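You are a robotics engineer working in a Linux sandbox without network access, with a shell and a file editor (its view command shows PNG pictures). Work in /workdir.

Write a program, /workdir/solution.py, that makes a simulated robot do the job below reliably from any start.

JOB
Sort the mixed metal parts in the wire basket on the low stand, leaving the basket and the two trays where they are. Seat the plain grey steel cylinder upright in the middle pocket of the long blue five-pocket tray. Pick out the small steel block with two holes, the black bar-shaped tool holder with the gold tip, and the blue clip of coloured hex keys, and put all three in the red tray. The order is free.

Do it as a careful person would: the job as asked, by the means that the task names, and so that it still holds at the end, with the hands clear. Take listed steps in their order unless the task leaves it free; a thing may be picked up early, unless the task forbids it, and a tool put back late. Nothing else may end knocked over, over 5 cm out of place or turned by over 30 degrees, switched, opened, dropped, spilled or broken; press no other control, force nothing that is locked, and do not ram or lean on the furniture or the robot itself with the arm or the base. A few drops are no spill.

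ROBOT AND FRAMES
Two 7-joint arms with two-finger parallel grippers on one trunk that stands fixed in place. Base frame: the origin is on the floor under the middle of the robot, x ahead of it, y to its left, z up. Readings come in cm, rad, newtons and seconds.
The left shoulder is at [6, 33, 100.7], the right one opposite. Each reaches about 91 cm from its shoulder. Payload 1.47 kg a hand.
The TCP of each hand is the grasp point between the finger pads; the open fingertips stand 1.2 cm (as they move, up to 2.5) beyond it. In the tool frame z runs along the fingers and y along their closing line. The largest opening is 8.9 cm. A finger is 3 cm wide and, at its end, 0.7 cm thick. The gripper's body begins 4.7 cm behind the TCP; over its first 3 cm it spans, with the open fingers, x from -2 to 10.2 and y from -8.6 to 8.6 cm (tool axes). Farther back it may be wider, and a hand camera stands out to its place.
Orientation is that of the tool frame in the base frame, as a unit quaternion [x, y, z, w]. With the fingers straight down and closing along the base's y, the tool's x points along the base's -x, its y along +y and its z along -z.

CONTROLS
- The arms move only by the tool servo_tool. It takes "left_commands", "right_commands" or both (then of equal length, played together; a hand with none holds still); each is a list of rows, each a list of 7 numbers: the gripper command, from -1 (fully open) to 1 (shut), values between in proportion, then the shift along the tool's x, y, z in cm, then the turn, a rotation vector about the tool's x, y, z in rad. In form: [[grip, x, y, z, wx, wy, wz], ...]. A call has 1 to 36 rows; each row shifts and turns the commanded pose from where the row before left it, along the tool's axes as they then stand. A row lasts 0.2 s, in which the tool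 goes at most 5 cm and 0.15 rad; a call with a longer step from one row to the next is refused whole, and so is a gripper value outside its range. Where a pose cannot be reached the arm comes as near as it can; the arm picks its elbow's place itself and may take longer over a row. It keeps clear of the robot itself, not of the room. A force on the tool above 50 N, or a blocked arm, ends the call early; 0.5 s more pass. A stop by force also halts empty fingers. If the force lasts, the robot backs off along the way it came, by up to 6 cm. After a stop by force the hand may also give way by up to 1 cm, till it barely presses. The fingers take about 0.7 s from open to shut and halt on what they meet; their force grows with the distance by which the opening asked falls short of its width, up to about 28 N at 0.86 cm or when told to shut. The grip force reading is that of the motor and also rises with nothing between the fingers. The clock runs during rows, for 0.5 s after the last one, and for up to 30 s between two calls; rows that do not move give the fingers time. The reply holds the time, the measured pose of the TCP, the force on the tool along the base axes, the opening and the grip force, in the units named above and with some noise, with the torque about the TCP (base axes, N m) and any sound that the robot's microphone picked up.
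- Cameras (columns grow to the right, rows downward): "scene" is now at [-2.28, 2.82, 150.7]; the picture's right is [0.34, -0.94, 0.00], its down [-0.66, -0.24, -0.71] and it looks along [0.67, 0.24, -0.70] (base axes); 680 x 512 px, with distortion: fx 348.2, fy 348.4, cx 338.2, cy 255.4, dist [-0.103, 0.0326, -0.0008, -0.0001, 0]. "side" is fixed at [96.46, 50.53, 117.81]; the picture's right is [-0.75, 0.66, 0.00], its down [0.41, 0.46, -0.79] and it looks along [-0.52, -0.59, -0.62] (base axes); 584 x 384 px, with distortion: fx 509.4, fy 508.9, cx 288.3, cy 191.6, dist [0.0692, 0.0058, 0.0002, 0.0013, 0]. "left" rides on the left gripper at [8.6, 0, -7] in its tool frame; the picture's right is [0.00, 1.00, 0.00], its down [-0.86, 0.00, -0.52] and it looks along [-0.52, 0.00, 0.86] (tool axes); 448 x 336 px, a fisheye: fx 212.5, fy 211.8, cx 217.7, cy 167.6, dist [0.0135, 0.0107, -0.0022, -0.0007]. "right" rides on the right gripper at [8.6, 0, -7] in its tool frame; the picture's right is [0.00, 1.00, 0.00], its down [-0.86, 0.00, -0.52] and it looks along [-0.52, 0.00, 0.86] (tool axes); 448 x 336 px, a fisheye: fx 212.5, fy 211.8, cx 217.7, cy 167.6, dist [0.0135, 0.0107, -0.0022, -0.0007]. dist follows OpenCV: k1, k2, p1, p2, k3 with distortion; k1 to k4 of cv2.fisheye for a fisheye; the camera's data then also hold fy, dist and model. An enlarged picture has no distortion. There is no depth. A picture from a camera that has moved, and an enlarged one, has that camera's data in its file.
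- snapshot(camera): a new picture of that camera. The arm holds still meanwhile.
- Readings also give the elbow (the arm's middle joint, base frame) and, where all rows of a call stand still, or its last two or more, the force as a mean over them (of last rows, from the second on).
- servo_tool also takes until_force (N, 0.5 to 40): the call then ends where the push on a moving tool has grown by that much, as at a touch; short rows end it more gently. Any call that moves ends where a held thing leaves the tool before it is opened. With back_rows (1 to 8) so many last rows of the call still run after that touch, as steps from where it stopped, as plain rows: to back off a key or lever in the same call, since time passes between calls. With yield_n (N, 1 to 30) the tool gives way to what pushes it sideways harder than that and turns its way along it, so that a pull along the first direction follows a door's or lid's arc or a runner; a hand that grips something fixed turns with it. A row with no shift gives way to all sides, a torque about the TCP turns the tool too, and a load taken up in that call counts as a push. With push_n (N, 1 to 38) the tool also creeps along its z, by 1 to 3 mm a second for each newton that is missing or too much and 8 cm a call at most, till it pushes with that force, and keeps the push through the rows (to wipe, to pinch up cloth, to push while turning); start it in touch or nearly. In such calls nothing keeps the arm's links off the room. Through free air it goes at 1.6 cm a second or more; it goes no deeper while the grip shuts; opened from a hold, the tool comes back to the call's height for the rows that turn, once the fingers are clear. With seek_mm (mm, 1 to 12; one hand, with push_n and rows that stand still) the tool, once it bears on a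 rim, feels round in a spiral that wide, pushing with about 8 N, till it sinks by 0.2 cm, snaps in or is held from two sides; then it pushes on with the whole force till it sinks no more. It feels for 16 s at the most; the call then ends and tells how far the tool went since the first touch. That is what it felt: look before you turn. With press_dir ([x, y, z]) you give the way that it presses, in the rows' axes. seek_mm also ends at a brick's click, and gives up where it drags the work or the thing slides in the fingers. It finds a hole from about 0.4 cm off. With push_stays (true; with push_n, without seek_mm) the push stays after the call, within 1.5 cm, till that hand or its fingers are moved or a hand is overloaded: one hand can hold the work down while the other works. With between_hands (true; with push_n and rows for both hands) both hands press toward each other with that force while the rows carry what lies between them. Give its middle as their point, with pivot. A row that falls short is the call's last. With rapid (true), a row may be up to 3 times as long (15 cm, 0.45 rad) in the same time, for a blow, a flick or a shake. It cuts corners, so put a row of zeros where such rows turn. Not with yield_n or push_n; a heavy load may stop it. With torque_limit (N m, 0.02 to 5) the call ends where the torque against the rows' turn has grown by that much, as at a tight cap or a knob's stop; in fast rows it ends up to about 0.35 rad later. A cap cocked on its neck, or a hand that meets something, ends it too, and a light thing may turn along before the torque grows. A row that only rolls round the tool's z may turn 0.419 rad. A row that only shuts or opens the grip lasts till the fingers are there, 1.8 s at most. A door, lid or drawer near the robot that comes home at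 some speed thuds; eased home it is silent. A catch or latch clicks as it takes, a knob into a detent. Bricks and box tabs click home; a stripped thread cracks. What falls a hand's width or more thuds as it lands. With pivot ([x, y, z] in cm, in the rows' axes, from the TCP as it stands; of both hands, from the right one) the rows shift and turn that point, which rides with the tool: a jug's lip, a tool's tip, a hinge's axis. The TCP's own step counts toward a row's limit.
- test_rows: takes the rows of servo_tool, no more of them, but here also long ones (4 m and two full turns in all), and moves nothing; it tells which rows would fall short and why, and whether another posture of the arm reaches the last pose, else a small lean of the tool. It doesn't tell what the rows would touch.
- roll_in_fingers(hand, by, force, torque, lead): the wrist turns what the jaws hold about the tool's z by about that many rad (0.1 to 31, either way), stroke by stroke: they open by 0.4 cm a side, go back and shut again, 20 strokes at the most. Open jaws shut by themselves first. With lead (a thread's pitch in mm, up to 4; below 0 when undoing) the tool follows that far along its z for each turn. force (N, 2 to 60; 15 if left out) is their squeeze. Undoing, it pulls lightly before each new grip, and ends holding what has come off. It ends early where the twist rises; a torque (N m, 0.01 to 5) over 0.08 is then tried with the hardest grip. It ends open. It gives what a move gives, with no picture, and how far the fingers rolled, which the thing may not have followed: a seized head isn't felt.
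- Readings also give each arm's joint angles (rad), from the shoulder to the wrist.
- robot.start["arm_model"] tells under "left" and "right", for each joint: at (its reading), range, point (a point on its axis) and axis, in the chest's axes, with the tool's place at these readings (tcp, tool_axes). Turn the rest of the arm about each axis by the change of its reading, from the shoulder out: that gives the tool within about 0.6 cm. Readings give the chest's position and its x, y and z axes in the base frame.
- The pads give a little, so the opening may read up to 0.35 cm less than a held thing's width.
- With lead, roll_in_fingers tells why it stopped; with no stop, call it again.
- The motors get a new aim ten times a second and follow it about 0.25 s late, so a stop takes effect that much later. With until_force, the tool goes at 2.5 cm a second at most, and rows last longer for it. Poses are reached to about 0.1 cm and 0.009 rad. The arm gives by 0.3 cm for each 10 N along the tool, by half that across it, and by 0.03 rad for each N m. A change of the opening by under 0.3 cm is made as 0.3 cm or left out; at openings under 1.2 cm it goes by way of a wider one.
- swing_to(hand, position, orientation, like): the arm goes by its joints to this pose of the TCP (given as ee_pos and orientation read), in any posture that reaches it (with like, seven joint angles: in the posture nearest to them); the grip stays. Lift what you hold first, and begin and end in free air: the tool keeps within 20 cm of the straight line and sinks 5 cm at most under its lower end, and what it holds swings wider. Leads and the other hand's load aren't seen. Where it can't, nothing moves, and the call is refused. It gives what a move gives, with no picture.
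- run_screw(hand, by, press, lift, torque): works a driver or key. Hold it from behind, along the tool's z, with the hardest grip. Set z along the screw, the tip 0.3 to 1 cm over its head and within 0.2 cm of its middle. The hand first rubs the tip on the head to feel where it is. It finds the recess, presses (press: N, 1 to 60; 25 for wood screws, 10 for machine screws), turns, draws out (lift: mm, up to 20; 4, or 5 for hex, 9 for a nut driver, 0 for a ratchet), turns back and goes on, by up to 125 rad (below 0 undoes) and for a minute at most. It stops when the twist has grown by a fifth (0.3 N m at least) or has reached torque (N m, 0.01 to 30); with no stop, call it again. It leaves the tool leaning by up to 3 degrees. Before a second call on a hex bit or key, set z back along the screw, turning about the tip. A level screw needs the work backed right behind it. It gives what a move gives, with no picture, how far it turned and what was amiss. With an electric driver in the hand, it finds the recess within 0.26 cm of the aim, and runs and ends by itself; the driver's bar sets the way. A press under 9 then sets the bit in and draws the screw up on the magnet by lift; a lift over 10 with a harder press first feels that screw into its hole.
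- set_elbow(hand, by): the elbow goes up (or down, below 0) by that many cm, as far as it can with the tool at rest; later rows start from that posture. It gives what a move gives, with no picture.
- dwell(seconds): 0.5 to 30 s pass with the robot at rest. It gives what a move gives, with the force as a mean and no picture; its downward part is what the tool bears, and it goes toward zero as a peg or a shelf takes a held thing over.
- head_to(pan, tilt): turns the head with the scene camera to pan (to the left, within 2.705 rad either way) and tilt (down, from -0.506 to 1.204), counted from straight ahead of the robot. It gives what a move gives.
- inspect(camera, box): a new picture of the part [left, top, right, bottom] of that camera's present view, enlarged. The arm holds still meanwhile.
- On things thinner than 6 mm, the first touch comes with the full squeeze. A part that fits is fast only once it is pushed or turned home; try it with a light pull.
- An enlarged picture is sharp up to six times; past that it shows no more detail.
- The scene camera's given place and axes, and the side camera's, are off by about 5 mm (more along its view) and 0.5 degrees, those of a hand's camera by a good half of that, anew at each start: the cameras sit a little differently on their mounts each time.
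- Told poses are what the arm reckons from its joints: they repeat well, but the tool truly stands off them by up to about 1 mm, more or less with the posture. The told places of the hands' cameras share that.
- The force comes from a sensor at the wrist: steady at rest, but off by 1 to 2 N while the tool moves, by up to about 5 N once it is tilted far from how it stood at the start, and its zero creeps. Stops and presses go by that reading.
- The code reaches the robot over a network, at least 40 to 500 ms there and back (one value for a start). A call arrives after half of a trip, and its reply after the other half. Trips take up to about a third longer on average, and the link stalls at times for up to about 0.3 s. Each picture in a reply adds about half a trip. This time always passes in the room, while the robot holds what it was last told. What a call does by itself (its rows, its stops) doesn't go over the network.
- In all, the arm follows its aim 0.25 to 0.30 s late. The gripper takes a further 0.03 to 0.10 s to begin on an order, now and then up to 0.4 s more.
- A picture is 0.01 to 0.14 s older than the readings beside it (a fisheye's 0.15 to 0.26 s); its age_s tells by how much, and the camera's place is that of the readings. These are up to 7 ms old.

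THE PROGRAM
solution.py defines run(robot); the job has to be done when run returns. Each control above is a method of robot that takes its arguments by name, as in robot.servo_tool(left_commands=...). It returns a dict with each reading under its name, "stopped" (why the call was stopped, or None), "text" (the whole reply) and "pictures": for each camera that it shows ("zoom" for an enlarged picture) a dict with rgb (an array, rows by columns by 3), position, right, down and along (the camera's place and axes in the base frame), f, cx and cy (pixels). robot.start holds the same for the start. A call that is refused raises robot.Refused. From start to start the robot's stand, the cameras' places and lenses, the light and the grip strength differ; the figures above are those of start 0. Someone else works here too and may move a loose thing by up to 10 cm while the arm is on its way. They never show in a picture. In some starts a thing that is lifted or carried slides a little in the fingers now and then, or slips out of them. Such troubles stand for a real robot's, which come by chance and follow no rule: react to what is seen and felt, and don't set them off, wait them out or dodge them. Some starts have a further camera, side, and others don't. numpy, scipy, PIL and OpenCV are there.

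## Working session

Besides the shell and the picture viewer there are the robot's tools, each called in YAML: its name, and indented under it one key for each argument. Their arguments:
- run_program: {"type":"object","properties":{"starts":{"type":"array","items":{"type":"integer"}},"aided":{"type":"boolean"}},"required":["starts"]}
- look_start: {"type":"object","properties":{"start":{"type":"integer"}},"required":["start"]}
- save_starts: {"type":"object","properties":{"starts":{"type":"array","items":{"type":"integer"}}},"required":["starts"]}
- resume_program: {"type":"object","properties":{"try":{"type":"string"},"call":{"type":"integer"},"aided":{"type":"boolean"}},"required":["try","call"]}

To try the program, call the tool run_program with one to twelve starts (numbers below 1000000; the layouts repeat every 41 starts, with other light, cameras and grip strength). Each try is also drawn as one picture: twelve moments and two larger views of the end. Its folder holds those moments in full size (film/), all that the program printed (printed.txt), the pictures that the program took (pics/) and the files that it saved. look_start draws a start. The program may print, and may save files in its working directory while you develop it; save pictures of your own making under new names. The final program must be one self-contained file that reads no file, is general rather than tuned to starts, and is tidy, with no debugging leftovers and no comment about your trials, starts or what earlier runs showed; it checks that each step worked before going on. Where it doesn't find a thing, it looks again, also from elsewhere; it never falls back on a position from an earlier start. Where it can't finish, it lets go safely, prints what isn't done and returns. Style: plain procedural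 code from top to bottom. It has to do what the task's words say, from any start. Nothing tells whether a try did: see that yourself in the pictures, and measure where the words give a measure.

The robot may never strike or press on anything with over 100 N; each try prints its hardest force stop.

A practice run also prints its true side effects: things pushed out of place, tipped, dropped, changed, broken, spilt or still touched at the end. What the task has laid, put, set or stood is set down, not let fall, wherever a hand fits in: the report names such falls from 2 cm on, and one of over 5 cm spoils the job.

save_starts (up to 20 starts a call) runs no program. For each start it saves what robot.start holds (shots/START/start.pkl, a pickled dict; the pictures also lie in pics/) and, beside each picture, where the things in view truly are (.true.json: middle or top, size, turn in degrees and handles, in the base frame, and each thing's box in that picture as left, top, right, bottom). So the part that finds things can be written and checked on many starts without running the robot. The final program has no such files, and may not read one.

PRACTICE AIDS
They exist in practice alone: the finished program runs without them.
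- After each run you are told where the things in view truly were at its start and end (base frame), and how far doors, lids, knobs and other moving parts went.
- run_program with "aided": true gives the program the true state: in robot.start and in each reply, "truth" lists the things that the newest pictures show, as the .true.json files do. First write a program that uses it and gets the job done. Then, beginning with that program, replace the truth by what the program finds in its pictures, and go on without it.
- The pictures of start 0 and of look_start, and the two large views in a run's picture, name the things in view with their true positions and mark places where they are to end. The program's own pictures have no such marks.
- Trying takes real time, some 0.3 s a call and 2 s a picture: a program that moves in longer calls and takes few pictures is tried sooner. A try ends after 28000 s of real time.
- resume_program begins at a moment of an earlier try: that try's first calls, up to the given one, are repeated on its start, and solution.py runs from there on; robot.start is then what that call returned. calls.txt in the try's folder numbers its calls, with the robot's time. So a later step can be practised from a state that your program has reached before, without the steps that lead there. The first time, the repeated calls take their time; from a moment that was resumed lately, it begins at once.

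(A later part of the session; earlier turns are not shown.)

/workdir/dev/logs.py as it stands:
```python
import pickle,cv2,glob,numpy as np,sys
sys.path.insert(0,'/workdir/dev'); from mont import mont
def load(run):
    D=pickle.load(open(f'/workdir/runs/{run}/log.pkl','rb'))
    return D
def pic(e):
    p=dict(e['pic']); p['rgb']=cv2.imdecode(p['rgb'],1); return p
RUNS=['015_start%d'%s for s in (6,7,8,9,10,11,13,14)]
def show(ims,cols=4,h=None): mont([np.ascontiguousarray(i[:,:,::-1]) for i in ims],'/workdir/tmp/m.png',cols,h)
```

```bash
cd /workdir; cat dev/sab.py; for s in 28; do echo == $s; cat runs/021_start$s/notes.txt | cut -c1-260; done
```

```text
# ---------------------------------------------------------------- DEV: let each part go once over the trays, to practise recovery
SAB=SimpleNamespace(done=set(),rng=None)
def sabotage(job,plan):
    name,hand=job.load.name,job.load.hand
    if SAB.rng is None: SAB.rng=np.random.default_rng(int(job.robot.start['pictures']['scene']['rgb'].sum()))
    if name in SAB.done: return
    SAB.done.add(name)
    way=route(job,hand,raised(plan.tool,2.4 if name=='cylinder' else HOVER+.4))
    a=between(way[0],way[1],.3,.05); poses=a+between(way[1],way[2],.3,.05)
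    target=SAB.rng.uniform(*((0.5,3.5) if name=='cylinder' else (-8.5,2.5)))
    k=np.argmin([abs(-(np.linalg.inv(job.basket)@P@job.load.held)[0,3]-target) for P in poses])
    move(job,hand,[way[0]]+([way[1]] if k>=len(a) else [])+[poses[k]])
    say('SABOTAGE',name,uvz(job,job.poses[name]))
    width=job.load.width; job.load=None; set_opening(job,hand,width+1.2)
    raise Slip('let go on purpose')
hook('put_in_tray',sabotage); hook('put_in_pocket',sabotage)
== 28
  17.2 head basket [73.63 -3.86 53.96] -44.9
  26.4 mount left [ 0.03  0.08 -0.1 ]
  33.7 mount right [ 0.04 -0.   -0.27]
  40.5 wide basket [74.14 -3.67 53.87] -44.9
  49.8 survey #12 views 4 | blu 0.86 e0.17 | red 0.77 e0.15 | cyl 0.68 e0.31 | key 0.74 e0.27 | hol 0.76 e0.29 | blo 0.61 e0.28
  49.8      blu(u-1.0 v0.3 z0.8 az44 t0) red(u-10.9 v0.3 z2.0 az45 t0) cyl(u17.0 v8.0 z3.0 az-44 t0) key(u6.9 v6.0 z1.4 az135 t0) hol(u16.0 v-1.0 z1.0 az45 t-0) blo(u7.0 v-8.0 z0.9 az45 t0)
  49.8 floor 53.84
  66.0 survey #16 views 4 | blu 0.85 e0.16 | red 0.76 e0.15 | cyl 0.68 e0.31 | key 0.74 e0.26 | hol 0.75 e0.27 | blo 0.61 e0.24
  66.0      blu(u-1.0 v0.3 z0.8 az45 t0) red(u-10.9 v0.3 z2.0 az45 t0) cyl(u17.0 v8.0 z3.0 az-44 t0) key(u6.9 v5.9 z1.4 az135 t0) hol(u16.0 v-1.0 z1.0 az45 t0) blo(u6.9 v-8.1 z0.9 az45 t0)
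  66.0 PLAN keys left relay cost 0.49 pick (u7.1 v6.0 z3.6 az-45 t15) place (u8.6 v5.8 z3.6 az15 t15) drop 0.0 4s
  96.2     remeasure #17 keys True 0.73 **[ 1.   -0.96  0.04] a-0 t0/0
 102.7     load #18 keys shift 0.07 swing 0 e0.12
 108.3     load #19 keys shift 0.14 swing 0 e0.21
 108.3     aim cost 0.14 of inf (u8.8 v5.6 z3.6 az15 t15) drop 0.0
 116.0     lower 0.02
 134.9 survey #23 views 4 | blu 0.88 e0.16 | red 0.75 e0.14 | cyl 0.67 e0.31 | key 0.74 e0.26 | hol 0.76 e0.29 | blo 0.62 e0.24
 134.9      blu(u-1.0 v0.3 z0.8 az44 t0) red(u-10.9 v0.3 z2.0 az45 t0) cyl(u17.0 v8.0 z3.0 az-44 t0) key(u8.8 v6.0 z1.4 az-165 t-0) hol(u16.0 v-1.0 z1.0 az45 t0) blo(u7.0 v-8.1 z0.9 az45 t-0)
 134.9 PLAN keys right final cost -0.11 pick (u11.1 v2.0 z3.7 az15 t35) place (u-10.6 v-1.8 z4.1 az45 t35) drop 0.0 3s
 156.8     remeasure #24 keys True 0.66 **[-2.04 -0.46  0.04] a-0 t0/0
 163.3     load #25 keys shift 0.01 swing 0 e0.03
 166.9 SABOTAGE keys (u-2.1 v4.3 z8.6 az-149 t-0)
 168.4 PRINT Trouble: let go on purpose | 
 186.7 survey #29 views 4 | blu 0.82 e0.21 | red 0.76 e0.13 | cyl 0.67 e0.30 | key 0.61 **[-0.07  0.2   0.1 ] a-1 t6/0 | hol 0.76 e0.27 | blo 0.60 e0.22
 186.7      blu(u-1.0 v-0.2 z0.8 az44 t0) red(u-10.9 v0.3 z2.0 az45 t-0) cyl(u17.0 v8.0 z3.0 az-45 t-0) key(u-1.0 v2.8 z3.1 az-137 t0) hol(u16.0 v-1.0 z1.0 az45 t0) blo(u7.0 v-8.1 z0.9 az45 t0)
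 186.7 PLAN keys right final cost -0.15 pick (u-1.1 v-1.9 z5.4 az39 t35) place (u-10.6 v-1.8 z4.1 az45 t35) drop 0.0 3s
 208.8     remeasure #30 keys True 0.46 **[-1.4  -1.14  0.1 ] a-1 t6/0
 215.2     load #31 keys shift 0.04 swing 0 e0.22
 222.9     remeasure #33 red True 0.51 **[2.88 2.99 0.04] a0 t0/0
 222.9     load #33 keys shift 0.05 swing 0 e0.10
 222.9     aim cost -1.20 of 1.47 (u-10.3 v-1.9 z4.1 az45 t35) drop 0.0
 230.2     lower 0.11
 242.5 survey #37 views 4 | blu 0.86 e0.21 | red 0.78 e0.14 | cyl 0.67 e0.30 | key 0.77 e0.16 | hol 0.76 e0.29 | blo 0.63 e0.24
 242.5      blu(u-1.0 v-0.2 z0.8 az44 t0) red(u-10.9 v0.3 z2.0 az45 t0) cyl(u17.0 v8.0 z3.0 az-50 t-0) key[2.6 0.5 1.4]0 hol(u16.0 v-1.0 z1.0 az45 t0) blo(u7.0 v-8.1 z0.9 az45 t-0)
 242.5 SLIDE keys ('right', '(u-9.3 v-1.0 z3.6 az45 t35)', '6.7>3.9')
 260.8     remeasure #38 red True 0.54 **[-1.02 -0.99  0.04] a-1 t0/0
 260.8     remeasure #38 keys True 0.71 **[1.36 1.37 0.04] a0 t0/0
 280.9 survey #42 views 4 | blu 0.87 e0.16 | red 0.76 e0.18 | cyl 0.67 **[0.12 0.33 0.04] a0 t0/0 | key 0.69 e0.22 | hol 0.75 e0.29 | blo 0.61 e0.29
 280.9      blu(u-0.9 v-0.2 z0.8 az44 t0) red(u-10.8 v0.3 z2.0 az44 t0) cyl(u17.0 v8.0 z3.0 az-51 t0) key[2.7 2.4 1.4]0 hol(u16.1 v-1.1 z1.0 az45 t0) blo(u7.0 v-8.1 z0.9 az45 t0)
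 280.9 PLAN block right relay cost 0.54 pick (u7.0 v-7.9 z3.3 az45 t0) place (u7.0 v-4.3 z3.3 az45 t0) drop 0.0 2s
 300.8     remeasure #43 block True 0.49 **[-1.6  -1.45  0.04] a-1 t0/0
 307.3     load #44 block shift 0.03 swing 0 e0.01
 311.9     load #45 block shift 0.04 swing 0 e0.03
 311.9     aim cost 0.11 of inf (u7.0 v-4.2 z3.4 az45 t0) drop 0.0
 319.4     lower 0.03
 332.6 survey #49 views 4 | blu 0.88 e0.16 | red 0.76 e0.18 | cyl 0.66 e0.33 | key 0.70 e0.21 | hol 0.76 e0.33 | blo 0.61 e0.19
 332.6      blu(u-1.0 v-0.2 z0.8 az44 t0) red(u-10.8 v0.3 z2.0 az44 t0) cyl(u17.0 v8.0 z3.0 az-50 t-0) key[2.7 2.4 1.4]0 hol(u16.1 v-1.0 z1.0 az45 t-0) blo(u7.1 v-4.3 z0.9 az45 t0)
 332.6 PLAN block right final cost 0.00 pick (u7.1 v-5.3 z3.2 az45 t19) place (u-11.7 v-5.7 z3.6 az39 t19) drop 0.0 1s
 353.9     remeasure #50 block True 0.47 **[-1.31 -1.34  0.04] a2 t0/0
 360.3     load #51 block shift 0.06 swing 0 e0.09
 363.8 SABOTAGE block (u-8.5 v-4.5 z8.0 az40 t-0)
 365.3 PRINT Trouble: let go on purpose | 
 384.1 survey #55 views 4 | blu 0.86 e0.15 | red 0.76 e0.16 | cyl 0.67 **[0.12 0.33 0.04] a0 t0/0 | key 0.68 e0.28 | hol 0.75 e0.31 | blo 0.46 **[ 1.27  1.15 -1.26] a-1 t0/31
 384.1      blu(u-0.9 v-0.2 z0.8 az44 t0) red(u-10.8 v0.2 z2.0 az44 t0) cyl(u17.0 v8.0 z3.0 az-51 t-0) key[2.8 2.4 1.4]0 hol(u16.1 v-1.0 z1.0 az45 t0) blo[-3.7  2.5  0.9]-0
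 384.1 SLIDE block None
 400.8 survey #59 views 4 | blu 0.87 e0.16 | red 0.76 e0.16 | cyl 0.66 **[0.13 0.32 0.04] a0 t0/0 | key 0.70 e0.29 | hol 0.76 e0.31 | blo 0.46 **[ 1.28  1.18 -1.26] a-0 t0/31
 400.8      blu(u-1.0 v-0.2 z0.8 az44 t0) red(u-10.8 v0.2 z2.0 az44 t0) cyl(u17.0 v8.0 z3.0 az-51 t-0) key[2.9 2.4 1.4]0 hol(u16.1 v-1.0 z1.0 az45 t0) blo[-3.7  2.5  0.9]0
 400.8 SLIDE block None
 417.4 survey #63 views 4 | blu 0.87 e0.16 | red 0.77 e0.15 | cyl 0.66 **[0.15 0.34 0.04] a0 t0/0 | key 0.68 e0.28 | hol 0.75 e0.31 | blo 0.45 **[ 1.27  1.15 -1.26] a-1 t0/31
 417.4      blu(u-1.0 v-0.2 z0.8 az44 t0) red(u-10.8 v0.2 z2.0 az44 t0) cyl(u17.0 v8.0 z3.0 az-44 t0) key[2.9 2.4 1.4]0 hol(u16.1 v-1.0 z1.0 az45 t-0) blo[-3.7  2.5  0.9]-0
 417.4 SLIDE block None
 433.6 survey #67 views 4 | blu 0.87 e0.18 | red 0.76 e0.19 | cyl 0.65 **[0.15 0.35 0.04] a0 t0/0 | key 0.68 e0.28 | hol 0.75 e0.30 | blo 0.45 **[ 1.29  1.18 -1.26] a-0 t0/31
 433.6      blu(u-1.0 v-0.1 z0.8 az44 t0) red(u-10.8 v0.3 z2.0 az44 t0) cyl(u17.0 v8.0 z3.0 az-43 t0) key[2.8 2.4 1.4]0 hol(u16.1 v-1.0 z1.0 az45 t-0) blo[-3.7  2.5  0.9]0
 433.6 PLAN holder right final cost 0.85 pick (u16.1 v-4.8 z3.3 az45 t27) place (u-11.9 v-5.1 z4.5 az44 t22) drop 0.0 5s
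 458.1     remeasure #68 holder True 0.71 **[-0.72 -0.65 -0.01] a-0 t0/0
 464.3     load #69 holder shift 0.01 swing 0 e0.12
 467.9 SABOTAGE holder (u-5.4 v-1.5 z7.8 az45 t-4)
 469.4 PRINT Trouble: let go on purpose | 
 488.0 survey #73 views 4 | blu 0.86 e0.14 | red 0.74 e0.17 | cyl 0.69 e0.28 | key 0.71 e0.27 | hol 0.54 e0.15 | blo 0.46 **[ 1.22  1.18 -1.26] a-0 t0/31
 488.0      blu(u-1.0 v-0.2 z0.8 az44 t0) red(u-10.8 v0.2 z2.0 az44 t0) cyl(u17.0 v7.9 z3.0 az-43 t0) key[2.8 2.4 1.4]0 hol(u-4.9 v-1.4 z1.0 az44 t-0) blo[-3.7  2.5  0.9]0
 488.0 PRINT Trouble: there is no way to move the tool holder | 
 520.0 survey #77 views 4 | blu 0.88 e0.16 | red 0.74 e0.17 | cyl 0.69 e0.29 | key 0.71 e0.27 | hol 0.53 e0.14 | blo 0.46 **[ 1.25  1.19 -1.26] a-1 t0/31
 520.0      blu(u-0.9 v-0.2 z0.8 az44 t0) red(u-10.8 v0.2 z2.0 az44 t0) cyl(u17.0 v8.0 z3.0 az-44 t0) key[2.8 2.3 1.4]0 hol(u-4.9 v-1.4 z1.0 az44 t0) blo[-3.7  2.5  0.9]0
 520.0 PRINT Trouble: there is no way to move the tool holder | 
 596.4 survey #89 views 12 | blu 0.85 e0.17 | red 0.72 e0.19 | cyl 0.64 e0.33 | key 0.68 e0.21 | hol 0.56 e0.18 | blo 0.45 **[1.32 1.14 0.08] a-4 t7/31
 596.4      blu(u-0.9 v-0.2 z0.8 az44 t-0) red(u-10.8 v0.3 z2.0 az44 t-0) cyl(u17.0 v8.0 z3.0 az-45 t0) key[2.7 2.4 1.4]0 hol(u-4.9 v-1.4 z1.0 az44 t0) blo[-3.7  2.4  2.2]0
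 596.4 PRINT Trouble: there is no way to move the tool holder | 
 643.6 survey #93 views 4 | blu 0.89 e0.17 | red 0.74 e0.19 | cyl 0.67 e0.34 | key 0.72 e0.29 | hol 0.52 e0.22 | blo 0.47 **[ 1.24  1.19 -1.26] a-1 t0/31
 643.6      blu(u-0.9 v-0.2 z0.8 az44 t0) red(u-10.8 v0.3 z2.0 az44 t0) cyl(u17.0 v8.0 z3.0 az-44 t0) key[2.8 2.4 1.4]0 hol(u-4.9 v-1.4 z1.0 az44 t0) blo[-3.7  2.5  0.9]0
 643.6 PRINT Trouble: there is no way to move the tool holder | 
 715.2 survey #105 views 12 | blu 0.85 e0.16 | red 0.72 e0.19 | cyl 0.65 e0.33 | key 0.68 e0.21 | hol 0.56 e0.19 | blo 0.42 **[0.63 0.91 0.46] a-2 t2/31
 715.2      blu(u-0.9 v-0.2 z0.8 az44 t0) red(u-10.8 v0.3 z2.0 az44 t0) cyl(u17.0 v8.0 z3.0 az-49 t0) key[2.7 2.4 1.4]-0 hol(u-4.9 v-1.4 z1.0 az44 t0) blo[-4.3  2.7  2.6]2
 715.2 PRINT Trouble: there is no way to move the tool holder | 
 760.9 survey #109 views 4 | blu 0.86 e0.18 | red 0.74 e0.19 | cyl 0.67 e0.33 | key 0.71 e0.29 | hol 0.54 e0.17 | blo 0.53 **[0.85 0.94 0.58] a-1 t9/31
 760.9      blu(u-1.0 v-0.2 z0.8 az44 t-0) red(u-10.8 v0.3 z2.0 az44 t0) cyl(u17.0 v8.0 z3.0 az-44 t0) key[2.8 2.3 1.4]0 hol(u-4.9 v-1.4 z1.0 az44 t-0) blo[-4.2  2.6  2.7]-9
 760.9 PLAN cylinder right final cost 0.60 pick (u17.0 v8.0 z5.2 az45 t31) place (u-1.0 v-0.2 z5.6 az44 t31) drop 0.0 2s
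 781.8     remeasure #110 cylinder True 0.13 **[ 1.25 -1.    0.04] a0 t0/0
 788.2     load #111 cylinder shift 0.01 swing 0 e0.10
 791.6 SABOTAGE cylinder (u2.3 v1.3 z8.0 az-44 t0)
 793.1 PRINT Trouble: let go on purpose | 
 812.7 survey #115 views 4 | blu 0.87 e0.22 | red 0.74 e0.15 | cyl 0.64 **[ 0.1   0.2  -0.01] a0 t4/90 | key 0.71 e0.26 | hol 0.54 e0.24 | blo 0.46 **[ 1.34  1.15 -1.26] a-1 t0/30
 812.7      blu(u-1.0 v-0.2 z0.8 az44 t0) red(u-10.8 v0.2 z2.0 az44 t0) cyl(u7.4 v1.6 z2.3 az45 t-86) key[2.9 2.3 1.4]0 hol(u-4.9 v-1.5 z1.0 az44 t0) blo[-3.7  2.5  0.9]0
 812.7 PLAN cylinder left relay cost 0.88 pick (u7.8 v1.6 z3.1 az-45 t31) place (u8.5 v0.8 z4.1 az-135 t-43) drop 0.0 2s
 833.1 PRINT Trouble: the left wrist would come too near the basket | 
 853.1 survey #119 views 4 | blu 0.90 e0.21 | red 0.75 e0.12 | cyl 0.65 **[ 0.1   0.2  -0.01] a0 t4/90 | key 0.69 e0.23 | hol 0.55 e0.19 | blo 0.47 **[ 1.34  1.09 -1.26] a-1 t0/30
 853.1      blu(u-1.0 v-0.2 z0.8 az44 t0) red(u-10.9 v0.2 z2.0 az44 t0) cyl(u7.4 v1.6 z2.3 az44 t-86) key[2.8 2.4 1.4]-0 hol(u-4.9 v-1.5 z1.0 az44 t0) blo[-3.7  2.5  0.9]0
 853.1 PLAN cylinder left relay cost 1.45 pick (u9.0 v1.6 z3.1 az-46 t35) place (u8.5 v1.1 z5.3 az-135 t-39) drop 0.0 2s
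 873.3 PRINT Trouble: the left wrist would come too near the basket | 
 893.3 survey #123 views 4 | blu 0.85 e0.24 | red 0.73 e0.17 | cyl 0.64 **[ 0.11  0.22 -0.01] a0 t4/90 | key 0.71 e0.29 | hol 0.51 e0.20 | blo 0.46 **[ 1.34  1.17 -1.26] a-0 t0/30
 893.3      blu(u-1.0 v-0.2 z0.8 az44 t-0) red(u-10.8 v0.2 z2.0 az44 t0) cyl(u7.4 v1.6 z2.3 az44 t-86) key[2.9 2.3 1.4]0 hol(u-4.9 v-1.5 z1.0 az44 t0) blo[-3.7  2.6  0.9]0
 893.3 PLAN cylinder left relay cost 1.70 pick (u7.0 v1.6 z3.1 az-46 t35) place (u8.5 v0.6 z3.3 az-135 t-39) drop 0.0 2s
 912.6 PRINT Trouble: the left wrist would come too near the basket | 
 932.0 survey #127 views 4 | blu 0.85 e0.22 | red 0.73 e0.15 | cyl 0.65 **[ 0.1   0.21 -0.01] a0 t4/90 | key 0.68 e0.28 | hol 0.54 e0.24 | blo 0.46 **[ 1.32  1.16 -1.26] a-0 t0/30
 932.0      blu(u-1.0 v-0.2 z0.8 az44 t0) red(u-10.9 v0.2 z2.0 az44 t0) cyl(u7.4 v1.6 z2.3 az44 t-86) key[2.9 2.4 1.4]0 hol(u-4.9 v-1.4 z1.0 az44 t0) blo[-3.7  2.6  0.9]0
 932.0 PLAN cylinder left relay cost 1.98 pick (u7.8 v1.6 z4.1 az-46 t31) place (u8.5 v-0.2 z4.4 az-135 t-43) drop 0.0 2s
 951.4 PRINT Trouble: the left wrist would come too near the basket | 
 970.7 survey #131 views 4 | blu 0.86 e0.22 | red 0.74 e0.15 | cyl 0.64 **[ 0.1   0.2  -0.01] a0 t4/90 | key 0.71 e0.28 | hol 0.56 e0.25 | blo 0.46 **[ 1.29  1.18 -1.26] a1 t0/30
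 970.7      blu(u-1.0 v-0.2 z0.8 az44 t0) red(u-10.8 v0.2 z2.0 az44 t0) cyl(u7.4 v1.6 z2.3 az45 t-86) key[2.9 2.3 1.4]-0 hol(u-4.9 v-1.4 z1.0 az44 t0) blo[-3.7  2.6  0.9]0
 970.7 PLAN cylinder left relay cost 2.18 pick (u9.4 v1.6 z3.6 az-45 t31) place (u8.5 v0.7 z5.8 az-135 t-43) drop 0.0 2s
 989.9 PRINT Trouble: the left wrist would come too near the basket | 
1010.8 survey #135 views 4 | blu 0.89 e0.22 | red 0.76 e0.15 | cyl 0.64 **[ 0.11  0.19 -0.01] a0 t4/90 | key 0.69 e0.26 | hol 0.54 e0.23 | blo 0.46 **[ 1.36  1.13 -1.26] a-1 t0/30
1010.8      blu(u-1.0 v-0.2 z0.8 az44 t0) red(u-10.8 v0.2 z2.0 az44 t0) cyl(u7.4 v1.6 z2.3 az44 t-86) key[2.8 2.3 1.4]0 hol(u-4.9 v-1.5 z1.0 az44 t0) blo[-3.7  2.5  0.9]-0
1010.8 PRINT Trouble: there is no way to move the tool holder | 
1040.0 survey #139 views 4 | blu 0.86 e0.23 | red 0.72 e0.17 | cyl 0.63 **[ 0.1   0.21 -0.01] a0 t4/90 | key 0.71 e0.28 | hol 0.54 e0.25 | blo 0.47 **[ 1.31  1.17 -1.26] a-0 t0/30
1040.0      blu(u-1.0 v-0.2 z0.8 az44 t-0) red(u-10.8 v0.2 z2.0 az44 t0) cyl(u7.4 v1.6 z2.3 az45 t-86) key[2.8 2.3 1.4]-0 hol(u-4.9 v-1.4 z1.0 az44 t0) blo[-3.7  2.6  0.9]0
1040.0 PRINT Trouble: there is no way to move the tool holder | 
1071.1 survey #143 views 4 | blu 0.86 e0.23 | red 0.73 e0.15 | cyl 0.63 **[ 0.08  0.21 -0.01] a0 t4/90 | key 0.70 e0.27 | hol 0.56 e0.24 | blo 0.46 **[ 1.33  1.16 -1.26] a0 t0/30
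1071.1      blu(u-1.0 v-0.2 z0.8 az44 t0) red(u-10.8 v0.2 z2.0 az44 t0) cyl(u7.4 v1.6 z2.3 az45 t-86) key[2.9 2.4 1.4]-0 hol(u-4.9 v-1.5 z1.0 az44 t0) blo[-3.7  2.5  0.9]0
1071.1 PRINT Trouble: there is no way to move the tool holder | 
1101.0 survey #147 views 4 | blu 0.88 e0.23 | red 0.75 e0.16 | cyl 0.63 **[ 0.1   0.21 -0.01] a0 t4/90 | key 0.70 e0.25 | hol 0.56 e0.25 | blo 0.47 **[ 1.34  1.11 -1.26] a-1 t0/30
1101.0      blu(u-1.0 v-0.2 z0.8 az44 t0) red(u-10.8 v0.2 z2.0 az44 t0) cyl(u7.4 v1.6 z2.3 az44 t-86) key[2.8 2.3 1.4]-0 hol(u-4.9 v-1.4 z1.0 az44 t0) blo[-3.7  2.5  0.9]0
1101.0 PRINT Trouble: there is no way to move the tool holder | 
1134.0 survey #151 views 4 | blu 0.86 e0.24 | red 0.74 e0.16 | cyl 0.62 **[ 0.11  0.22 -0.01] a0 t4/90 | key 0.70 e0.27 | hol 0.55 e0.25 | blo 0.46 **[ 1.34  1.13 -1.26] a-1 t0/30
1134.0      blu(u-1.0 v-0.2 z0.8 az44 t0) red(u-10.8 v0.2 z2.0 az44 t0) cyl(u7.4 v1.6 z2.3 az44 t-86) key[2.8 2.3 1.4]0 hol(u-4.9 v-1.4 z1.0 az44 t0) blo[-3.7  2.5  0.9]0
1134.0 PRINT Trouble: there is no way to move the tool holder | 
1165.8 survey #155 views 4 | blu 0.87 e0.23 | red 0.72 e0.16 | cyl 0.65 **[ 0.11  0.21 -0.01] a0 t4/90 | key 0.72 e0.27 | hol 0.55 e0.25 | blo 0.54 **[1.08 0.98 0.46] a-2 t9/30
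1165.8      blu(u-1.0 v-0.2 z0.8 az44 t0) red(u-10.8 v0.2 z2.0 az44 t0) cyl(u7.4 v1.6 z2.3 az45 t-86) key[2.8 2.4 1.4]-0 hol(u-4.9 v-1.4 z1.0 az44 t0) blo[-4.   2.6  2.6]-9
1165.8 PRINT Trouble: there is no way to move the tool holder | 
1197.7 survey #159 views 4 | blu 0.87 e0.23 | red 0.74 e0.15 | cyl 0.62 **[ 0.11  0.21 -0.01] a0 t4/90 | key 0.70 e0.25 | hol 0.56 e0.24 | blo 0.46 **[ 1.31  1.14 -1.26] a-0 t0/30
1197.7      blu(u-1.0 v-0.2 z0.8 az44 t0) red(u-10.8 v0.2 z2.0 az44 t0) cyl(u7.4 v1.6 z2.3 az44 t-86) key[2.8 2.3 1.4]0 hol(u-4.9 v-1.5 z1.0 az44 t0) blo[-3.7  2.5  0.9]-0
1197.7 PLAN cylinder right relay cost 2.31 pick (u8.2 v1.3 z4.3 az-52 t30) place (u6.4 v0.5 z4.6 az-105 t-43) drop 0.0 2s
1219.6     remeasure #160 cylinder True 0.49 **[-0.28 -0.28  1.99] a0 t4/90
1225.8     load #161 cylinder shift 0.16 swing 0 **[-0.06 -0.18  0.54] a0 t15/90
1231.3     load #162 cylinder shift 0.51 swing 0 e0.15
1231.3     aim cost 0.01 of inf (u6.2 v0.1 z4.9 az-105 t-43) drop 0.0
1239.0     lower 0.00
1255.3 survey #166 views 4 | blu 0.87 e0.22 | red 0.74 e0.15 | cyl 0.66 e0.18 | key 0.71 e0.25 | hol 0.55 e0.23 | blo 0.47 **[ 1.32  1.15 -1.26] a-1 t0/30
1255.3      blu(u-1.0 v-0.2 z0.8 az44 t0) red(u-10.8 v0.2 z2.0 az44 t0) cyl(u6.8 v1.4 z3.0 az-43 t0) key[2.8 2.3 1.4]0 hol(u-4.9 v-1.5 z1.0 az44 t0) blo[-3.7  2.5  0.9]0
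1255.3 PLAN cylinder right final cost 0.52 pick (u6.8 v1.4 z5.2 az45 t27) place (u-1.0 v-0.2 z5.6 az43 t27) drop 0.0 1s
1272.1     remeasure #167 cylinder True 0.10 **[ 1.44 -0.93  0.04] a0 t0/0
1278.3     load #168 cylinder shift 0.05 swing 0 e0.00
1285.0     remeasure #170 blue True 0.64 **[3.01 3.01 0.04] a-1 t0/0
1285.0     load #170 cylinder shift 0.04 swing 0 e0.05
1285.0     aim cost 0.00 of 3.00 (u-1.0 v-0.3 z5.6 az43 t27) drop 0.0
1290.3     lower 0.02
1302.9 survey #174 views 4 | blu 0.80 e0.22 | red 0.74 e0.14 | cyl 0.60 e0.13 | key 0.69 e0.26 | hol 0.54 e0.30 | blo 0.47 **[ 1.32  1.13 -1.26] a-2 t0/30
1302.9      blu(u-1.0 v-0.1 z0.8 az44 t0) red(u-10.8 v0.2 z2.0 az44 t0) cyl(u-1.0 v-0.2 z3.4 az-38 t0) key[2.8 2.4 1.4]0 hol(u-4.9 v-1.4 z1.0 az44 t0) blo[-3.7  2.5  0.9]0
1316.3 PRINT Not in place: tool holder | 
```

```bash
cd /workdir; cat dev/vis.py dev/see.py; ls runs/021_start28 runs/021_start28/film
```

```text
"""offline harness"""
import sys,time; sys.path.insert(0,'/workdir/dev')
from logs import *
for f in ('a_head','b_geom','c_vision','d_plan','e_move','f_look','g_task'): exec(compile(open(f'/workdir/src/{f}.py').read(),f'/workdir/src/{f}.py','exec'))
np.set_printoptions(precision=2,suppress=True,linewidth=200)
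TRUE={"hex key set":("keys",0),"spare chuck jaw":("block",-90),"turning tool holder":("holder",-90),"steel blank":("cylinder",0),"reject tray":("red",0),"pocket tray":("blue",0)}
def truth(e):
    out={}; tilt={}
    T=e['truth'] or []; T=T['things'] if isinstance(T,dict) else T
    for t in T:
        if t['name'] in TRUE:
            n,a=TRUE[t['name']]; P=shift(*t['centre'])@turn(z=np.radians(t['yaw']+a))
            if n=='holder': P=P@shift(-.1,0,-.15)
            out[n]=P; tilt[n]=t['tilt']
    return out,tilt
EDGES=edge_models()
STANDS=((66.96,3.07),(74.03,-4.0),(74.03,3.07),(70.495,-0.465))
def true_basket(D):
    e=[e for e in D['log'] if e['tag']=='survey'][0]; k=truth(e)[0]['blue'][:2,3]
    c=min(STANDS,key=lambda c:np.hypot(*(k-c))); return shift(*c,53.8)@turn(z=-np.pi/4)
def new_job(D):
    return SimpleNamespace(edges=EDGES,poses={},mounts={},tool={},now=None,basket=true_basket(D),load=None)
def job_at(D,i):
    e=D['log'][i]; st=dict(D['start'],pictures=D['lens'])
    return SimpleNamespace(edges=EDGES,poses=dict(e['poses']),mounts=e['mounts'],tool=e['aim'],now=e['now'],basket=e['basket'],load=e['load'] and SimpleNamespace(**e['load']),
        robot=SimpleNamespace(start=st),failed_grasps=[],tries=Counter(),stops=Counter(),slides=Counter())
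def view(job,e):
    job.now=e['now']; job.tool=e.get('aim') or {h:tool_pose(e['now'],h) for h in SHOULDER}
    p=pic(e); return view_of(job,e['hand'],p,p['position'][2]-53.8 if e['hand']!='scene' else 115)
def uvz(job,P):
    L=np.linalg.inv(job.basket)@P; return f'(u{-L[0,3]:.1f} v{L[1,3]:.1f} z{L[2,3]:.1f} az{np.degrees(heading(P)):.0f} t{np.degrees(np.arcsin(np.clip(P[2,0],-1,1))):.0f})'
def draw(job,v,poses,zoom=2,crop=None):
    im=cv2.resize(np.clip(v.rgb*255,0,255).astype(np.uint8),None,fx=zoom,fy=zoom,interpolation=cv2.INTER_CUBIC); allp=[]
    for n,P in poses.items():
        pts,nor,_,_=job.edges[n.rstrip('_')]; pts,nor=carried(P,pts),nor@P[:3,:3].T
        fr=np.sum(nor[:,:2]*unit(pts-v.pose[:3,3])[:,None],-1)<0; b=np.sum(nor[:,0]*nor[:,1],-1)
        seen=(fr[:,0]!=fr[:,1])|(fr.all(1)&((b<.5)|(b>.999)))
        px=(project(v.picture,v.pose,pts[seen])+.5)*zoom-.5; allp.append(px)
        for x,y in px:
            if abs(x)<9999 and abs(y)<9999: cv2.circle(im,(int(round(x)),int(round(y))),0 if zoom<4 else 1,(255,0,255) if n[-1]=='_' else (0,255,0),-1)
    if crop:
        px=np.concatenate(allp); a=np.maximum(px.min(0)-crop*zoom,0).astype(int); b=(px.max(0)+crop*zoom).astype(int); im=im[a[1]:b[1],a[0]:b[0]]
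    return im
exec(open('/workdir/dev/vis.py').read())
ims=[]
for a in sys.argv[1:]:
    run,idx=a.split(':'); D=load(run)
    for i in idx.split(','): ims.append(pic(D['log'][int(i)])['rgb'])
show(ims,min(len(ims),4))
runs/021_start28:
calls.txt
film
film.png
log.pkl
notes.txt
pics
printed.txt
solution.py

runs/021_start28/film:
00_0s.png
01_38s.png
02_90s.png
03_129s.png
04_214s.png
05_312s.png
06_395s.png
07_565s.png
08_788s.png
09_971s.png
10_1151s.png
11_1316s.png
```

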